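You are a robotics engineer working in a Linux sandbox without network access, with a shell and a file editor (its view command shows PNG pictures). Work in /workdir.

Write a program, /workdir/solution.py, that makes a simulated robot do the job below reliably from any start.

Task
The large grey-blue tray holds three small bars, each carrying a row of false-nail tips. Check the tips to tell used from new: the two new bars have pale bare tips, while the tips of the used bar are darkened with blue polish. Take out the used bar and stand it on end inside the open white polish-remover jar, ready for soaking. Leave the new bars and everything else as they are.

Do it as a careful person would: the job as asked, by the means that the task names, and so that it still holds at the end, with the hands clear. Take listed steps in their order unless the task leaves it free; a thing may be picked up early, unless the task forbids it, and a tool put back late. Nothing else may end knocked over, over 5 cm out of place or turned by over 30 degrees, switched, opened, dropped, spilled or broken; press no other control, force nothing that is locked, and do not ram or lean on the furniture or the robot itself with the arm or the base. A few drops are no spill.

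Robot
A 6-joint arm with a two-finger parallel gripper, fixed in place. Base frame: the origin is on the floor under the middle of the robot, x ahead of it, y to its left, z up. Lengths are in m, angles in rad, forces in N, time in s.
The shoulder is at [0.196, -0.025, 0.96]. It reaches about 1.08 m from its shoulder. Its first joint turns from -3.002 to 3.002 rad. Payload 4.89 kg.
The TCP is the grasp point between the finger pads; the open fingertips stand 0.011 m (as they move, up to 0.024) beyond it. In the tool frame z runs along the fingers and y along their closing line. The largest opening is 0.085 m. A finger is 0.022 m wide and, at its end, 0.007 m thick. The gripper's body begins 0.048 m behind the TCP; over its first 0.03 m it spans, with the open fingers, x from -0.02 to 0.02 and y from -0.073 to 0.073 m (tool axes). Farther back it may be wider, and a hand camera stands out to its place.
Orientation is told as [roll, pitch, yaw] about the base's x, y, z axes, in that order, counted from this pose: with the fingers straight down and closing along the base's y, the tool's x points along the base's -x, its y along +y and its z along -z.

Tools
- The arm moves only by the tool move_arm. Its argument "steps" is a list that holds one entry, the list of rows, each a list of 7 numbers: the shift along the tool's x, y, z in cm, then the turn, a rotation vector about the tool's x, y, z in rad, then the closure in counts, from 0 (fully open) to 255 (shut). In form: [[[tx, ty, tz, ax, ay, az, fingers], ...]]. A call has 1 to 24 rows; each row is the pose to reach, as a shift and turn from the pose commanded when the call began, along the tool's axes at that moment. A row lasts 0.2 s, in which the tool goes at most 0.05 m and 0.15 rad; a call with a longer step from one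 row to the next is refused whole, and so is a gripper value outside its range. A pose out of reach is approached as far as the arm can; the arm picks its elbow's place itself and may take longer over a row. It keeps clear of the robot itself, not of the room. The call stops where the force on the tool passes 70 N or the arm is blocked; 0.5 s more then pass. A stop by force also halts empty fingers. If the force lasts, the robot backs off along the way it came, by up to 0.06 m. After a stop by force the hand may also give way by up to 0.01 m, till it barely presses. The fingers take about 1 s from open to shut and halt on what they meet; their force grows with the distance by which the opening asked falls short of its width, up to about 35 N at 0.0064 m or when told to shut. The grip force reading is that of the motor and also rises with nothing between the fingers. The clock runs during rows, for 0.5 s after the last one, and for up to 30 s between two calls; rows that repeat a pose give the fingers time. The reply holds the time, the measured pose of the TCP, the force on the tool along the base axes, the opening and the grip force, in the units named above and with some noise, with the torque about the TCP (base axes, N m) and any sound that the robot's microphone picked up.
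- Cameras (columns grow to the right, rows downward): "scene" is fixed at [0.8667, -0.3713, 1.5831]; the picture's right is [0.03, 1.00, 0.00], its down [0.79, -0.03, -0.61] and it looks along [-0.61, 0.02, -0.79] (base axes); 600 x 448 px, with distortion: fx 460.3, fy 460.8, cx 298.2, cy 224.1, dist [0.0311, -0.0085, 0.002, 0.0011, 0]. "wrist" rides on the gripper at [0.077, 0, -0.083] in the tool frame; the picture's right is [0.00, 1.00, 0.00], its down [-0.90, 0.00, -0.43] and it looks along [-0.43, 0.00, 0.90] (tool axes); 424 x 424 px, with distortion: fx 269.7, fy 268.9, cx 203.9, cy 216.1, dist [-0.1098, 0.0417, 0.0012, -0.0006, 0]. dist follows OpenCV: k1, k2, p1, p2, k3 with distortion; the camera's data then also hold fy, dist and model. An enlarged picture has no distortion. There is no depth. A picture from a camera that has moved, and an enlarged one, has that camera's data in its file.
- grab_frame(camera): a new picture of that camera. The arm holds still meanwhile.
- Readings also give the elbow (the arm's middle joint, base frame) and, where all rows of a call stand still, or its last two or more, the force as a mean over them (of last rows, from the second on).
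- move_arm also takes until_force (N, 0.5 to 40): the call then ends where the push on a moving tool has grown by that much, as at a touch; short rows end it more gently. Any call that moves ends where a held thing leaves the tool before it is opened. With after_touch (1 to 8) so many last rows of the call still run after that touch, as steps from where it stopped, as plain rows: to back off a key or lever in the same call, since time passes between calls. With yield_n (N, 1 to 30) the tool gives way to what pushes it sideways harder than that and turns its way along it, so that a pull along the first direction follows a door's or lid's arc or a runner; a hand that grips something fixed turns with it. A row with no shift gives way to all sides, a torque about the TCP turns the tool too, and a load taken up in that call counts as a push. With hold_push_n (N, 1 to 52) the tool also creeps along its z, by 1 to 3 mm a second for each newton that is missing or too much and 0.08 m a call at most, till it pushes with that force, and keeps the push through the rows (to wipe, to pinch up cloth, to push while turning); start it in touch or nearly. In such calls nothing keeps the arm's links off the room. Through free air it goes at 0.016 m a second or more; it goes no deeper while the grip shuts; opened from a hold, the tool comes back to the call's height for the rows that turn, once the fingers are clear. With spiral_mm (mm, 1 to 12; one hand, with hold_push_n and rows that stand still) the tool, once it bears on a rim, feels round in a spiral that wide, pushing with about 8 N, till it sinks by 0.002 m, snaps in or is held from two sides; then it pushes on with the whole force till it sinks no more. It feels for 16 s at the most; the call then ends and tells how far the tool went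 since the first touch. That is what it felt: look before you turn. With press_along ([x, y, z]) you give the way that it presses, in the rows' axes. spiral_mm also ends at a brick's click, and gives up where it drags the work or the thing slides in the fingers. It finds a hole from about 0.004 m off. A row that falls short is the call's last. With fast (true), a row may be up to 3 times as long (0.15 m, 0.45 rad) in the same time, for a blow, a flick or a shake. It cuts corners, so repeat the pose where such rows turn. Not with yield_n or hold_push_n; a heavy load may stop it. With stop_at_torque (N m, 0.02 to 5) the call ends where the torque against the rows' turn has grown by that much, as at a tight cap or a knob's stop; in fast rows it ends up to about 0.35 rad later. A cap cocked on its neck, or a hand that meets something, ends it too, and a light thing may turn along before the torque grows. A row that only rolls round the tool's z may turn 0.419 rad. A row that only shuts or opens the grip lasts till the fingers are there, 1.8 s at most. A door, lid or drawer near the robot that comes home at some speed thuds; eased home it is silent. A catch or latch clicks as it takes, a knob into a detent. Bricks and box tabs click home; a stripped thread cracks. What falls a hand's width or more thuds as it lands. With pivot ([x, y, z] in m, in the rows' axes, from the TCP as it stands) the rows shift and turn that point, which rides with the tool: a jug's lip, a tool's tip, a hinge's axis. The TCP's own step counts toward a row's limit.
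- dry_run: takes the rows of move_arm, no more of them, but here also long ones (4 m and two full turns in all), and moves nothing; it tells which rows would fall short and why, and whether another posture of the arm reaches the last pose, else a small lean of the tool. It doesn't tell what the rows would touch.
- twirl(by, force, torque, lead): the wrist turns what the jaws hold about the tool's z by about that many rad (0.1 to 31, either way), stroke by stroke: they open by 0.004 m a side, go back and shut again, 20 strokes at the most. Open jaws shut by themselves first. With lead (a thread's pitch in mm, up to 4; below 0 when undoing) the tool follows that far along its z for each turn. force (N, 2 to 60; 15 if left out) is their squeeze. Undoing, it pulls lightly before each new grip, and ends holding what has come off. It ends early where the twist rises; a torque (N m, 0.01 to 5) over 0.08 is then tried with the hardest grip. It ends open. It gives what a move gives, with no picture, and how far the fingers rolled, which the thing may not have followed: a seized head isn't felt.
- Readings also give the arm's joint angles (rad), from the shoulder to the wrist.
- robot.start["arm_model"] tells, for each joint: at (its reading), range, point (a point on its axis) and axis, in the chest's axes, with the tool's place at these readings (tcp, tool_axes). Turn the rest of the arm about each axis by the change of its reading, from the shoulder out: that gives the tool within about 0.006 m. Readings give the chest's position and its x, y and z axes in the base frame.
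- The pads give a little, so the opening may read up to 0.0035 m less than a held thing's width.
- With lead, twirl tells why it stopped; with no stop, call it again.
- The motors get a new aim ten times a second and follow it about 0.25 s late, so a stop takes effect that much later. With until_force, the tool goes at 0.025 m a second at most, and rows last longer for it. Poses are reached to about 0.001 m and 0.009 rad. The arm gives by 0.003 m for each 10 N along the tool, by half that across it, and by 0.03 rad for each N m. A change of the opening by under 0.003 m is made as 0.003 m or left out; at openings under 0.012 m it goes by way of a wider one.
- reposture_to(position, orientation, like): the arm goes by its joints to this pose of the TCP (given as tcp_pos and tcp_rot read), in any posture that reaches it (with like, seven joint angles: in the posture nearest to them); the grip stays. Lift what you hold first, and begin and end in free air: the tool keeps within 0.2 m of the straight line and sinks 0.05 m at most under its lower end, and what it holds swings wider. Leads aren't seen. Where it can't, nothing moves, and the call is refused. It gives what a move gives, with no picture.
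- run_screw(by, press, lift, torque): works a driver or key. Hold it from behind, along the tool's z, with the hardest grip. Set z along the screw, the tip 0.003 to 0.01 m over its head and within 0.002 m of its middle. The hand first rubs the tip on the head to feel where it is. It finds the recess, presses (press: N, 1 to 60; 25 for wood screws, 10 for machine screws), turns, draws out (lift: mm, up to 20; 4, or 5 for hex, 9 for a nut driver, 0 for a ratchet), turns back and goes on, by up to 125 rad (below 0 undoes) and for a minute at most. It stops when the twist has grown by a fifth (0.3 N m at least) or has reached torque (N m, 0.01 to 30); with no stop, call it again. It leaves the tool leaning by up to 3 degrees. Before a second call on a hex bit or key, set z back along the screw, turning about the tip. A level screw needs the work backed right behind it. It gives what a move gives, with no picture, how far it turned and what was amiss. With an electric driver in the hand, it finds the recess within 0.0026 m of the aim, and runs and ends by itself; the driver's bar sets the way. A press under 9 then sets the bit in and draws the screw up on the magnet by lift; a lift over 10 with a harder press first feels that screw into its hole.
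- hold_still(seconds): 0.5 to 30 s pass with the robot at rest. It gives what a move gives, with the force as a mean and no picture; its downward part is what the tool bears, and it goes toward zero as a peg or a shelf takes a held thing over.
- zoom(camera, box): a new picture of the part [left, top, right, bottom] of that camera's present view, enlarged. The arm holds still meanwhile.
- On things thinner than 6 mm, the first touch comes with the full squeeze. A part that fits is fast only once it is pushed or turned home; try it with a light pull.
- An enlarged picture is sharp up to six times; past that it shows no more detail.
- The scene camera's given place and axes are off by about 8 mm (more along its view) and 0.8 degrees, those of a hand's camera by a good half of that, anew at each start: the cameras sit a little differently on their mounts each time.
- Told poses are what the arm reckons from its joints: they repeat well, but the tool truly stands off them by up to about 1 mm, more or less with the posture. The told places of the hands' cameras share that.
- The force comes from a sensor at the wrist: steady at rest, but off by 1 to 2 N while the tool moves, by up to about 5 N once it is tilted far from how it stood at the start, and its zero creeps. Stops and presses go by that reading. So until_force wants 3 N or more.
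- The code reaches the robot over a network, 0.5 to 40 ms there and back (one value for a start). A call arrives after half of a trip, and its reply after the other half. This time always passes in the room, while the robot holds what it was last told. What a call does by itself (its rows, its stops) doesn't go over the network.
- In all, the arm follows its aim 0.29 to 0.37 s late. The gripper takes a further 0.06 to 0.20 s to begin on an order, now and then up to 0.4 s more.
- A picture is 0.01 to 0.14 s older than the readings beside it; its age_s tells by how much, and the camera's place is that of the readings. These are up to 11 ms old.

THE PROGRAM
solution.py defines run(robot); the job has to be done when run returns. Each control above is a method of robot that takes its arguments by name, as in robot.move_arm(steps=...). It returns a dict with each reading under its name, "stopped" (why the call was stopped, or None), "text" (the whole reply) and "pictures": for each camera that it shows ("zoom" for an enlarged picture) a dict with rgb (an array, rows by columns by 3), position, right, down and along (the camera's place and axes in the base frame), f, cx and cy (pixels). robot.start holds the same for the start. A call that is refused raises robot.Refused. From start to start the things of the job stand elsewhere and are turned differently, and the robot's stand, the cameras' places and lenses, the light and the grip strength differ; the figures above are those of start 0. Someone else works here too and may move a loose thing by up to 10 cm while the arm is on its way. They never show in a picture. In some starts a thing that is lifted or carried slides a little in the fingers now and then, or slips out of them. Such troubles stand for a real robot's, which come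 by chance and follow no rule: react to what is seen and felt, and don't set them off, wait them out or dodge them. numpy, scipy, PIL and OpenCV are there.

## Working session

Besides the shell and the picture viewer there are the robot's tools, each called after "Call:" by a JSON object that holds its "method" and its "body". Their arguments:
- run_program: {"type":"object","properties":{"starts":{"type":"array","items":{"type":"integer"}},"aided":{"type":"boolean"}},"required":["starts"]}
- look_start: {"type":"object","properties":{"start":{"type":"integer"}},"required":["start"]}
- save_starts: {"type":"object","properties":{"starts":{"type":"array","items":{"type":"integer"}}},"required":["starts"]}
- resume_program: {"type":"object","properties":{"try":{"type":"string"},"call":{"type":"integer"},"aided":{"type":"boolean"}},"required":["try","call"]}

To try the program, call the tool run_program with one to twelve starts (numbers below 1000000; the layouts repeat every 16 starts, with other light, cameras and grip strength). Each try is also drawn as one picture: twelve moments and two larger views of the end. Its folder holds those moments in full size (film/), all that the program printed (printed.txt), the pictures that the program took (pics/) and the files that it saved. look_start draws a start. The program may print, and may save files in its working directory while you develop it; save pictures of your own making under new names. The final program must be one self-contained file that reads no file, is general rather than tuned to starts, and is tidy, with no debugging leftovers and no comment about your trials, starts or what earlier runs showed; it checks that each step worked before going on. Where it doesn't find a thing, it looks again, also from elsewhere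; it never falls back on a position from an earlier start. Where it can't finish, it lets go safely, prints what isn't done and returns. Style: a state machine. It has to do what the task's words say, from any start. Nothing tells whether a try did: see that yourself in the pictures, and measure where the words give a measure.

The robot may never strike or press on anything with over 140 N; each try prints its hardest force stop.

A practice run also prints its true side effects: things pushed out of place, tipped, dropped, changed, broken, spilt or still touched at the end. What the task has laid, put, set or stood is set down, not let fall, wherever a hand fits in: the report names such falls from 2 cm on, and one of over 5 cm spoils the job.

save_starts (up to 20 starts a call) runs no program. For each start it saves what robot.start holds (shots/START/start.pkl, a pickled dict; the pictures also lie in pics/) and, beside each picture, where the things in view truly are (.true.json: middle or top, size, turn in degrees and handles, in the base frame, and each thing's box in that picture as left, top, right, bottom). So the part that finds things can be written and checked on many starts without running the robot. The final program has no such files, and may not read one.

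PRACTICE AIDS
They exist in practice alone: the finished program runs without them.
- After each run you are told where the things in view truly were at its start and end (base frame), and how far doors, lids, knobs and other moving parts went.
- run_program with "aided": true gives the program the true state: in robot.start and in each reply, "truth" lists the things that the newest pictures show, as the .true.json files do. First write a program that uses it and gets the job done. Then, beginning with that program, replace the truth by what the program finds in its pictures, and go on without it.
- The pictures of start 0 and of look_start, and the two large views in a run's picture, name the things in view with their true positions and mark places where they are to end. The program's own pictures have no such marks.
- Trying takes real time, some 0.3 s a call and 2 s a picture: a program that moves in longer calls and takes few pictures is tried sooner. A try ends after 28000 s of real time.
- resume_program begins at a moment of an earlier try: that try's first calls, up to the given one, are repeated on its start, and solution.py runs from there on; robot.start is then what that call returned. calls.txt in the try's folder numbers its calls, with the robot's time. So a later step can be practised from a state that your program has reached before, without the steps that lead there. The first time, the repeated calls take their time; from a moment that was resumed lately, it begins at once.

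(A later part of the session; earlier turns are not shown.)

Call:
{"method": "run_program", "body": {"starts": [4004,4005,4006,4007,4008,4009,4010,4011,4012,4013,4014,4015], "aided": false}}

```text
start 4004: the program ran to its end; ended at 82 s after 54 calls; force stops 0; side effects: none; picture: runs/037_start4004/film.png
truly, at the start (base frame, m): used tip bar middle [0.573, -0.488, 0.855], turned 45.0 degrees
truly, at the end (base frame, m): used tip bar middle [0.496, -0.469, 0.896], turned 14.0 degrees; remover jar top [0.494, -0.471, 0.85], turned -171.0 degrees; lipstick cap middle [0.451, -0.423, 0.898], turned -45.0 degrees; nail remover jar middle [0.494, -0.471, 0.886], turned -171.0 degrees; lipstick middle [0.451, -0.423, 0.879], turned -45.0 degrees; powder case middle [0.545, -0.335, 0.871], turned -45.0 degrees; plastic tray middle [0.578, -0.476, 0.862], turned -45.0 degrees; bare tip bar middle [0.608, -0.58, 0.855], turned -45.0 degrees; bare tip bar middle [0.686, -0.502, 0.855], turned -45.0 degrees; lid middle [0.63, -0.742, 0.852], turned -45.0 degrees
truly, parts that move: keepsake box lid turns from 0 (shut) to 125 (open) degrees: -0 at the start, -0 to -0 on the way, -0 at the end
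Done: the used bar stands on end in the jar.

start 4005: the program ran to its end; ended at 162 s after 100 calls; force stops 0; side effects: none; picture: runs/037_start4005/film.png
truly, at the start (base frame, m): used tip bar middle [0.573, -0.488, 0.855], turned 45.0 degrees; remover jar top [0.493, -0.387, 0.85], turned -128.0 degrees; lipstick cap middle [0.451, -0.423, 0.898], turned -45.0 degrees; nail remover jar middle [0.493, -0.387, 0.886], turned -128.0 degrees; lipstick middle [0.451, -0.423, 0.879], turned -45.0 degrees; powder case middle [0.545, -0.335, 0.871], turned -45.0 degrees; plastic tray middle [0.578, -0.476, 0.862], turned -45.0 degrees
truly, at the end (base frame, m): used tip bar middle [0.492, -0.385, 0.896], turned 55.0 degrees; remover jar top [0.493, -0.387, 0.85], turned -128.0 degrees; nail remover jar middle [0.493, -0.387, 0.886], turned -128.0 degrees; lipstick cap middle [0.451, -0.423, 0.898], turned -45.0 degrees; powder case middle [0.545, -0.335, 0.871], turned -45.0 degrees; lipstick middle [0.451, -0.423, 0.879], turned -45.0 degrees; plastic tray middle [0.578, -0.476, 0.862], turned -45.0 degrees; bare tip bar middle [0.686, -0.502, 0.855], turned -45.0 degrees; bare tip bar middle [0.608, -0.58, 0.855], turned -45.0 degrees
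Setback: the used bar has been moved.
Done: the used bar stands on end in the jar.

start 4006: the program ran to its end; ended at 85 s after 55 calls; force stops 0; side effects: none; picture: runs/037_start4006/film.png
truly, at the start (base frame, m): used tip bar middle [0.608, -0.453, 0.855], turned 45.0 degrees; remover jar top [0.559, -0.374, 0.85], turned 135.0 degrees; lipstick cap middle [0.486, -0.387, 0.898], turned -45.0 degrees; lipstick middle [0.486, -0.387, 0.879], turned -45.0 degrees; nail remover jar middle [0.559, -0.374, 0.886], turned 135.0 degrees; powder case middle [0.58, -0.3, 0.871], turned -45.0 degrees; plastic tray middle [0.613, -0.441, 0.862], turned -45.0 degrees
truly, at the end (base frame, m): used tip bar middle [0.561, -0.37, 0.896], turned -19.0 degrees; remover jar top [0.559, -0.374, 0.85], turned 135.0 degrees; nail remover jar middle [0.559, -0.374, 0.886], turned 135.0 degrees; lipstick cap middle [0.486, -0.387, 0.898], turned -45.0 degrees; powder case middle [0.58, -0.3, 0.871], turned -45.0 degrees; lipstick middle [0.486, -0.387, 0.879], turned -45.0 degrees; plastic tray middle [0.613, -0.441, 0.862], turned -45.0 degrees; bare tip bar middle [0.721, -0.467, 0.855], turned -45.0 degrees; bare tip bar middle [0.643, -0.544, 0.855], turned -45.0 degrees; face mask box middle [0.909, -0.371, 0.824], turned -51.0 degrees; plastic mug middle [0.898, -0.462, 0.848], turned 125.0 degrees; lid middle [0.665, -0.707, 0.852], turned -45.0 degrees
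Done: the used bar stands on end in the jar.

start 4007: the program ran to its end; ended at 99 s after 69 calls; force stops 0; side effects: none; picture: runs/037_start4007/film.png
truly, at the start (base frame, m): used tip bar middle [0.538, -0.523, 0.855], turned 45.0 degrees; remover jar top [0.56, -0.414, 0.85], turned -56.0 degrees; lipstick cap middle [0.416, -0.458, 0.898], turned -45.0 degrees; powder case middle [0.509, -0.37, 0.871], turned -45.0 degrees; lipstick middle [0.416, -0.458, 0.879], turned -45.0 degrees; nail remover jar middle [0.56, -0.414, 0.886], turned -56.0 degrees; plastic tray middle [0.543, -0.511, 0.862], turned -45.0 degrees; bare tip bar middle [0.651, -0.537, 0.855], turned -45.0 degrees; bare tip bar middle [0.573, -0.615, 0.855], turned -45.0 degrees
truly, at the end (base frame, m): used tip bar middle [0.562, -0.411, 0.896], turned 99.0 degrees; remover jar top [0.56, -0.414, 0.85], turned -56.0 degrees; nail remover jar middle [0.56, -0.414, 0.886], turned -56.0 degrees; powder case middle [0.509, -0.37, 0.871], turned -45.0 degrees; lipstick cap middle [0.416, -0.458, 0.898], turned -45.0 degrees; plastic tray middle [0.543, -0.511, 0.862], turned -45.0 degrees; lipstick middle [0.416, -0.458, 0.879], turned -45.0 degrees; bare tip bar middle [0.651, -0.537, 0.855], turned -45.0 degrees; bare tip bar middle [0.573, -0.615, 0.855], turned -45.0 degrees
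Done: the used bar stands on end in the jar.

start 4008: the program ran to its end; ended at 74 s after 52 calls; force stops 0; side effects: none; picture: runs/037_start4008/film.png
truly, at the start (base frame, m): used tip bar middle [0.502, -0.417, 0.855], turned 45.0 degrees; remover jar top [0.419, -0.4, 0.85], turned 69.0 degrees; powder case middle [0.474, -0.264, 0.871], turned -45.0 degrees; lipstick cap middle [0.381, -0.352, 0.898], turned -45.0 degrees; lipstick middle [0.381, -0.352, 0.879], turned -45.0 degrees; nail remover jar middle [0.419, -0.4, 0.886], turned 69.0 degrees; plastic tray middle [0.507, -0.405, 0.862], turned -45.0 degrees; bare tip bar middle [0.615, -0.431, 0.855], turned -45.0 degrees; bare tip bar middle [0.538, -0.509, 0.855], turned -45.0 degrees; face mask box middle [0.803, -0.336, 0.824], turned -51.0 degrees
truly, at the end (base frame, m): used tip bar middle [0.42, -0.398, 0.896], turned -104.0 degrees; remover jar top [0.419, -0.4, 0.85], turned 69.0 degrees; lipstick cap middle [0.381, -0.352, 0.898], turned -45.0 degrees; nail remover jar middle [0.419, -0.4, 0.886], turned 69.0 degrees; lipstick middle [0.381, -0.352, 0.879], turned -45.0 degrees; powder case middle [0.474, -0.264, 0.871], turned -45.0 degrees; plastic tray middle [0.507, -0.405, 0.862], turned -45.0 degrees; bare tip bar middle [0.538, -0.509, 0.855], turned -45.0 degrees; bare tip bar middle [0.615, -0.431, 0.855], turned -45.0 degrees; lid middle [0.559, -0.672, 0.852], turned -45.0 degrees; comic book middle [0.393, -0.431, 0.662], turned 135.0 degrees; comic book middle [0.366, -0.4, 0.662], turned 135.0 degrees; comic book middle [0.409, -0.445, 0.662], turned 135.0 degrees; comic book middle [0.376, -0.42, 0.662], turned 135.0 degrees; comic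 book middle [0.419, -0.464, 0.662], turned 135.0 degrees; comic book middle [0.438, -0.473, 0.662], turned 135.0 degrees
Done: the used bar stands on end in the jar.

start 4009: the program ran to its end; ended at 107 s after 70 calls; force stops 0; side effects: none; picture: runs/037_start4009/film.png
truly, at the start (base frame, m): used tip bar middle [0.537, -0.453, 0.855], turned 45.0 degrees; powder case middle [0.509, -0.3, 0.871], turned -45.0 degrees
truly, at the end (base frame, m): used tip bar middle [0.56, -0.344, 0.896], turned 30.0 degrees; remover jar top [0.556, -0.345, 0.85], turned -144.0 degrees; nail remover jar middle [0.556, -0.345, 0.886], turned -144.0 degrees; powder case middle [0.509, -0.3, 0.871], turned -45.0 degrees; lipstick cap middle [0.416, -0.387, 0.898], turned -45.0 degrees; plastic tray middle [0.542, -0.441, 0.862], turned -45.0 degrees; lipstick middle [0.416, -0.387, 0.879], turned -45.0 degrees; bare tip bar middle [0.651, -0.467, 0.855], turned -45.0 degrees; bare tip bar middle [0.573, -0.544, 0.855], turned -45.0 degrees
Done: the used bar stands on end in the jar.

start 4010: the program ran to its end; ended at 142 s after 97 calls; force stops 0; side effects: none; picture: runs/037_start4010/film.png
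truly, at the start (base frame, m): used tip bar middle [0.573, -0.417, 0.855], turned 45.0 degrees; lipstick cap middle [0.451, -0.352, 0.898], turned -45.0 degrees; powder case middle [0.544, -0.264, 0.871], turned -45.0 degrees; nail remover jar middle [0.516, -0.376, 0.886], turned 117.0 degrees; lipstick middle [0.451, -0.352, 0.879], turned -45.0 degrees; plastic tray middle [0.578, -0.405, 0.862], turned -45.0 degrees; bare tip bar middle [0.686, -0.431, 0.855], turned -45.0 degrees; bare tip bar middle [0.608, -0.509, 0.855], turned -45.0 degrees
truly, at the end (base frame, m): used tip bar middle [0.518, -0.373, 0.896], turned -39.0 degrees; lipstick cap middle [0.451, -0.352, 0.898], turned -45.0 degrees; nail remover jar middle [0.516, -0.376, 0.886], turned 117.0 degrees; powder case middle [0.544, -0.264, 0.871], turned -45.0 degrees; lipstick middle [0.451, -0.352, 0.879], turned -45.0 degrees; plastic tray middle [0.578, -0.405, 0.862], turned -45.0 degrees; bare tip bar middle [0.686, -0.431, 0.855], turned -45.0 degrees; bare tip bar middle [0.608, -0.509, 0.855], turned -45.0 degrees; lid middle [0.629, -0.672, 0.852], turned -45.0 degrees
truly, parts that move: keepsake box lid turns from 0 (shut) to 125 (open) degrees: -0 at the start, -0 to -0 on the way, -0 at the end
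Setback: the used bar has been moved.
Done: the used bar stands on end in the jar.

start 4011: the program ran to its end; ended at 97 s after 58 calls; force stops 0; side effects: none; picture: runs/037_start4011/film.png
truly, at the start (base frame, m): used tip bar middle [0.573, -0.488, 0.855], turned 45.0 degrees; remover jar top [0.485, -0.48, 0.85], turned -175.0 degrees; lipstick cap middle [0.451, -0.423, 0.898], turned -45.0 degrees; lipstick middle [0.451, -0.423, 0.879], turned -45.0 degrees
truly, at the end (base frame, m): used tip bar middle [0.482, -0.477, 0.896], turned 19.0 degrees; remover jar top [0.485, -0.48, 0.85], turned -175.0 degrees; lipstick cap middle [0.451, -0.423, 0.898], turned -45.0 degrees; nail remover jar middle [0.485, -0.48, 0.886], turned -175.0 degrees; lipstick middle [0.451, -0.423, 0.879], turned -45.0 degrees; powder case middle [0.545, -0.335, 0.871], turned -45.0 degrees; plastic tray middle [0.578, -0.476, 0.862], turned -45.0 degrees; bare tip bar middle [0.608, -0.58, 0.855], turned -45.0 degrees; bare tip bar middle [0.686, -0.502, 0.855], turned -45.0 degrees; lid middle [0.63, -0.742, 0.852], turned -45.0 degrees; comic book middle [0.464, -0.502, 0.662], turned 135.0 degrees; comic book middle [0.479, -0.516, 0.662], turned 135.0 degrees; comic book middle [0.49, -0.534, 0.662], turned 135.0 degrees; comic book middle [0.509, -0.544, 0.662], turned 135.0 degrees; comic book middle [0.521, -0.561, 0.662], turned 135.0 degrees
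Done: the used bar stands on end in the jar.

start 4012: the program ran to its end; ended at 82 s after 54 calls; force stops 0; side effects: none; picture: runs/037_start4012/film.png
truly, at the start (base frame, m): used tip bar middle [0.502, -0.417, 0.855], turned 45.0 degrees; remover jar top [0.426, -0.409, 0.85], turned 45.0 degrees; powder case middle [0.474, -0.264, 0.871], turned -45.0 degrees
truly, at the end (base frame, m): used tip bar middle [0.43, -0.407, 0.896], turned -113.0 degrees; remover jar top [0.426, -0.409, 0.85], turned 45.0 degrees; lipstick cap middle [0.38, -0.352, 0.898], turned -45.0 degrees; nail remover jar middle [0.426, -0.409, 0.886], turned 45.0 degrees; lipstick middle [0.38, -0.352, 0.879], turned -45.0 degrees; plastic tray middle [0.507, -0.405, 0.862], turned -45.0 degrees; powder case middle [0.474, -0.264, 0.871], turned -45.0 degrees; bare tip bar middle [0.537, -0.509, 0.855], turned -45.0 degrees; bare tip bar middle [0.615, -0.431, 0.855], turned -45.0 degrees; lid middle [0.559, -0.672, 0.852], turned -45.0 degrees; comic book middle [0.393, -0.431, 0.662], turned 135.0 degrees; comic book middle [0.408, -0.445, 0.662], turned 135.0 degrees; comic book middle [0.375, -0.42, 0.662], turned 135.0 degrees; comic book middle [0.366, -0.4, 0.662], turned 135.0 degrees; comic book middle [0.419, -0.464, 0.662], turned 135.0 degrees; comic book middle [0.438, -0.473, 0.662], turned 135.0 degrees
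Done: the used bar stands on end in the jar.

start 4013: the program ran to its end; ended at 182 s after 128 calls; force stops 0; side effects: none; picture: runs/037_start4013/film.png
truly, at the start (base frame, m): used tip bar middle [0.573, -0.488, 0.855], turned 45.0 degrees; remover jar top [0.552, -0.413, 0.85], turned 135.0 degrees; powder case middle [0.545, -0.335, 0.871], turned -45.0 degrees; lipstick cap middle [0.451, -0.423, 0.898], turned -45.0 degrees; nail remover jar middle [0.552, -0.413, 0.886], turned 135.0 degrees; lipstick middle [0.451, -0.423, 0.879], turned -45.0 degrees; plastic tray middle [0.578, -0.476, 0.862], turned -45.0 degrees; bare tip bar middle [0.686, -0.502, 0.855], turned -45.0 degrees; bare tip bar middle [0.608, -0.58, 0.855], turned -45.0 degrees
truly, at the end (base frame, m): used tip bar middle [0.552, -0.41, 0.896], turned -30.0 degrees; remover jar top [0.552, -0.413, 0.85], turned 135.0 degrees; nail remover jar middle [0.552, -0.413, 0.886], turned 135.0 degrees; powder case middle [0.545, -0.335, 0.871], turned -45.0 degrees; lipstick cap middle [0.451, -0.423, 0.898], turned -45.0 degrees; lipstick middle [0.451, -0.423, 0.879], turned -45.0 degrees; plastic tray middle [0.578, -0.476, 0.862], turned -45.0 degrees; bare tip bar middle [0.686, -0.502, 0.855], turned -45.0 degrees; bare tip bar middle [0.608, -0.58, 0.855], turned -45.0 degrees; lid middle [0.63, -0.742, 0.852], turned -45.0 degrees
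truly, parts that move: keepsake box lid turns from 0 (shut) to 125 (open) degrees: -0 at the start, -0 to -0 on the way, -0 at the end
Setback: the step 'stand_up' failed (stopped in row 5: the held thing left the tool; the commanded pose is now the measured one).
Setback: the used bar has been moved.
Done: the used bar stands on end in the jar.

start 4014: the program ran to its end; ended at 120 s after 70 calls; force stops 0; side effects: none; picture: runs/037_start4014/film.png
truly, at the start (base frame, m): used tip bar middle [0.502, -0.417, 0.855], turned 45.0 degrees; remover jar top [0.511, -0.327, 0.85], turned -36.0 degrees; powder case middle [0.474, -0.264, 0.871], turned -45.0 degrees
truly, at the end (base frame, m): used tip bar middle [0.514, -0.323, 0.896], turned 97.0 degrees; remover jar top [0.511, -0.327, 0.85], turned -36.0 degrees; nail remover jar middle [0.511, -0.327, 0.886], turned -36.0 degrees; powder case middle [0.474, -0.264, 0.871], turned -45.0 degrees; lipstick cap middle [0.38, -0.352, 0.898], turned -45.0 degrees; plastic tray middle [0.507, -0.405, 0.862], turned -45.0 degrees; lipstick middle [0.38, -0.352, 0.879], turned -45.0 degrees; bare tip bar middle [0.615, -0.431, 0.855], turned -45.0 degrees; bare tip bar middle [0.537, -0.509, 0.855], turned -45.0 degrees; plastic mug middle [0.792, -0.427, 0.848], turned 125.0 degrees; lid middle [0.559, -0.672, 0.852], turned -45.0 degrees; comic book middle [0.366, -0.4, 0.662], turned 135.0 degrees; comic book middle [0.393, -0.431, 0.662], turned 135.0 degrees; comic book middle [0.408, -0.445, 0.662], turned 135.0 degrees; comic book middle [0.375, -0.42, 0.662], turned 135.0 degrees; comic book middle [0.438, -0.473, 0.662], turned 135.0 degrees
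Done: the used bar stands on end in the jar.

start 4015: the program ran to its end; ended at 124 s after 83 calls; force stops 0; side effects: none; picture: runs/037_start4015/film.png
truly, at the start (base frame, m): used tip bar middle [0.573, -0.488, 0.855], turned 45.0 degrees; remover jar top [0.524, -0.445, 0.85], turned 123.0 degrees; powder case middle [0.545, -0.335, 0.871], turned -45.0 degrees
truly, at the end (base frame, m): used tip bar middle [0.524, -0.442, 0.896], turned -43.0 degrees; remover jar top [0.524, -0.445, 0.85], turned 123.0 degrees; lipstick cap middle [0.451, -0.423, 0.898], turned -45.0 degrees; nail remover jar middle [0.524, -0.445, 0.886], turned 123.0 degrees; powder case middle [0.545, -0.335, 0.871], turned -45.0 degrees; lipstick middle [0.451, -0.423, 0.879], turned -45.0 degrees; plastic tray middle [0.578, -0.476, 0.862], turned -45.0 degrees; bare tip bar middle [0.686, -0.502, 0.855], turned -45.0 degrees; bare tip bar middle [0.608, -0.58, 0.855], turned -45.0 degrees; lid middle [0.63, -0.742, 0.852], turned -45.0 degrees
truly, parts that move: keepsake box lid turns from 0 (shut) to 125 (open) degrees: -0 at the start, -0 to -0 on the way, -0 at the end
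Setback: the used bar has been moved.
Done: the used bar stands on end in the jar.
```

View /workdir/runs/036_start3044/film.png

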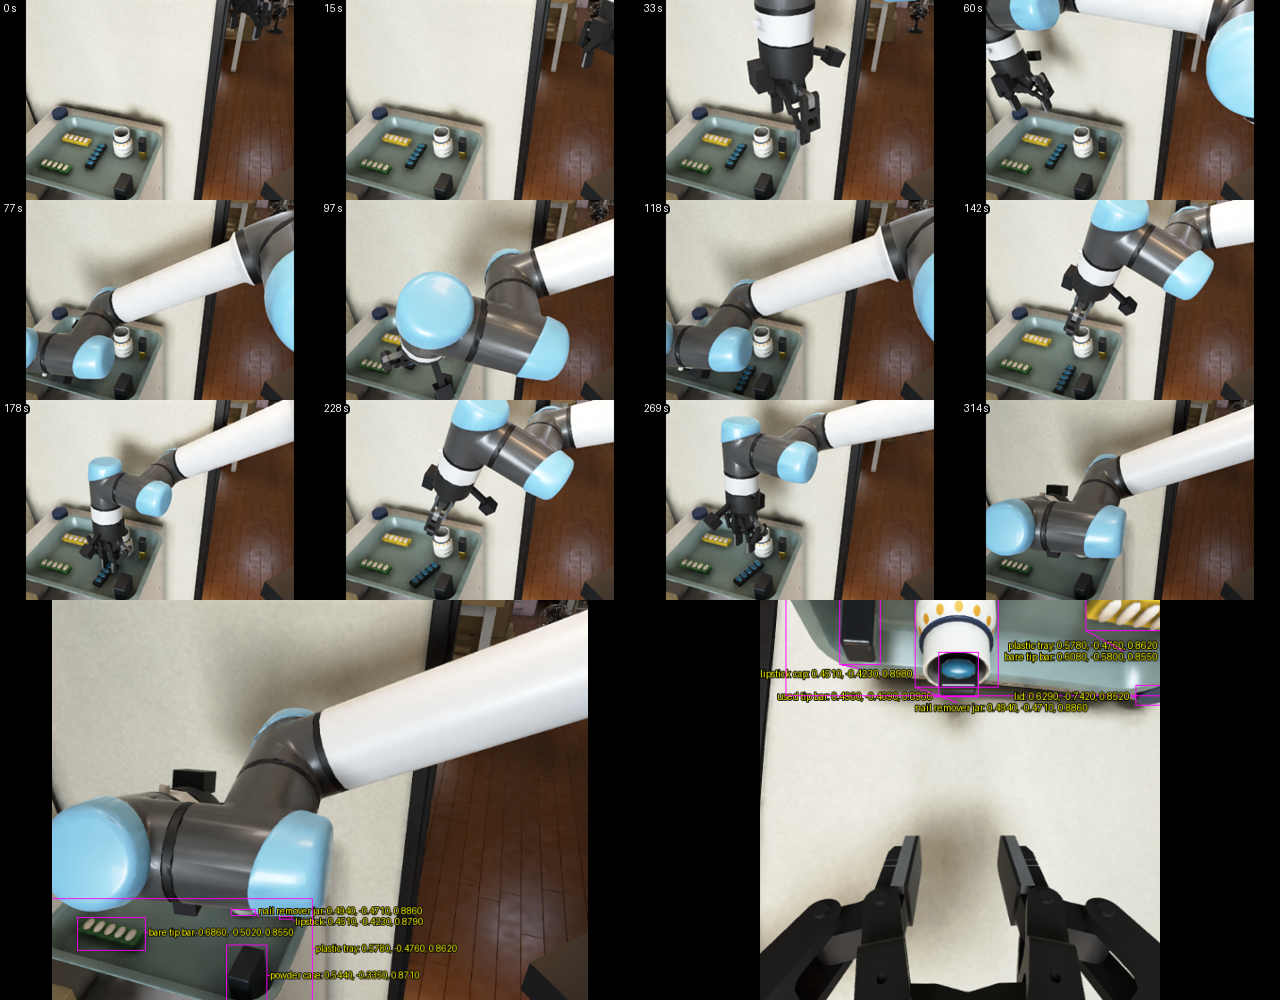

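```bash
cd /workdir && for d in runs/035_* runs/036_* runs/037_*; do cmp -s $d/solution.py solution.py || echo differs $d; done
echo "tries: $(ls -d runs/03[567]_* | wc -l)  done: $(grep -l '^Done' runs/03[567]_*/printed.txt | wc -l)  with slip: $(grep -l 'left the tool' runs/03[567]_*/printed.txt | wc -l)  slips: $(cat runs/03[567]_*/printed.txt | grep -c 'left the tool')  moved: $(grep -l 'has been moved' runs/03[567]_*/printed.txt | wc -l)"
cat runs/03[567]_*/printed.txt | cut -c1-45 | sort | uniq -c; grep -n 'open(\|pickle\|truth\|print(' solution.py
python3 - <<'PY'
import ast,re
src=open('/workdir/solution.py').read(); t=ast.parse(src)
names={n.name for n in ast.walk(t) if isinstance(n,(ast.FunctionDef,ast.ClassDef))}|{x.id for n in t.body if isinstance(n,ast.Assign) for x in n.targets if isinstance(x,ast.Name)}|{(a.asname or a.name) for n in t.body if isinstance(n,(ast.Import,ast.ImportFrom)) for a in n.names}
print('unused:',[n for n in names if len(re.findall(r'\b'+n+r'\b',src))<2 and not n.startswith('__')])
PY
```

```text
tries: 28  done: 28  with slip: 4  slips: 5  moved: 10
     28 Done: the used bar stands on end in the jar.
      1 Setback: the step 'move_aside' failed (stoppe
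      4 Setback: the step 'stand_up' failed (stopped 
     10 Setback: the used bar has been moved.
1149:        print(f"Setback: {trouble}.")
1428:        print("Done: the used bar stands on end in the jar.")
1455:        print(f"Not done: the used bar is not standing in the jar, as {trouble}.")
unused: []
```

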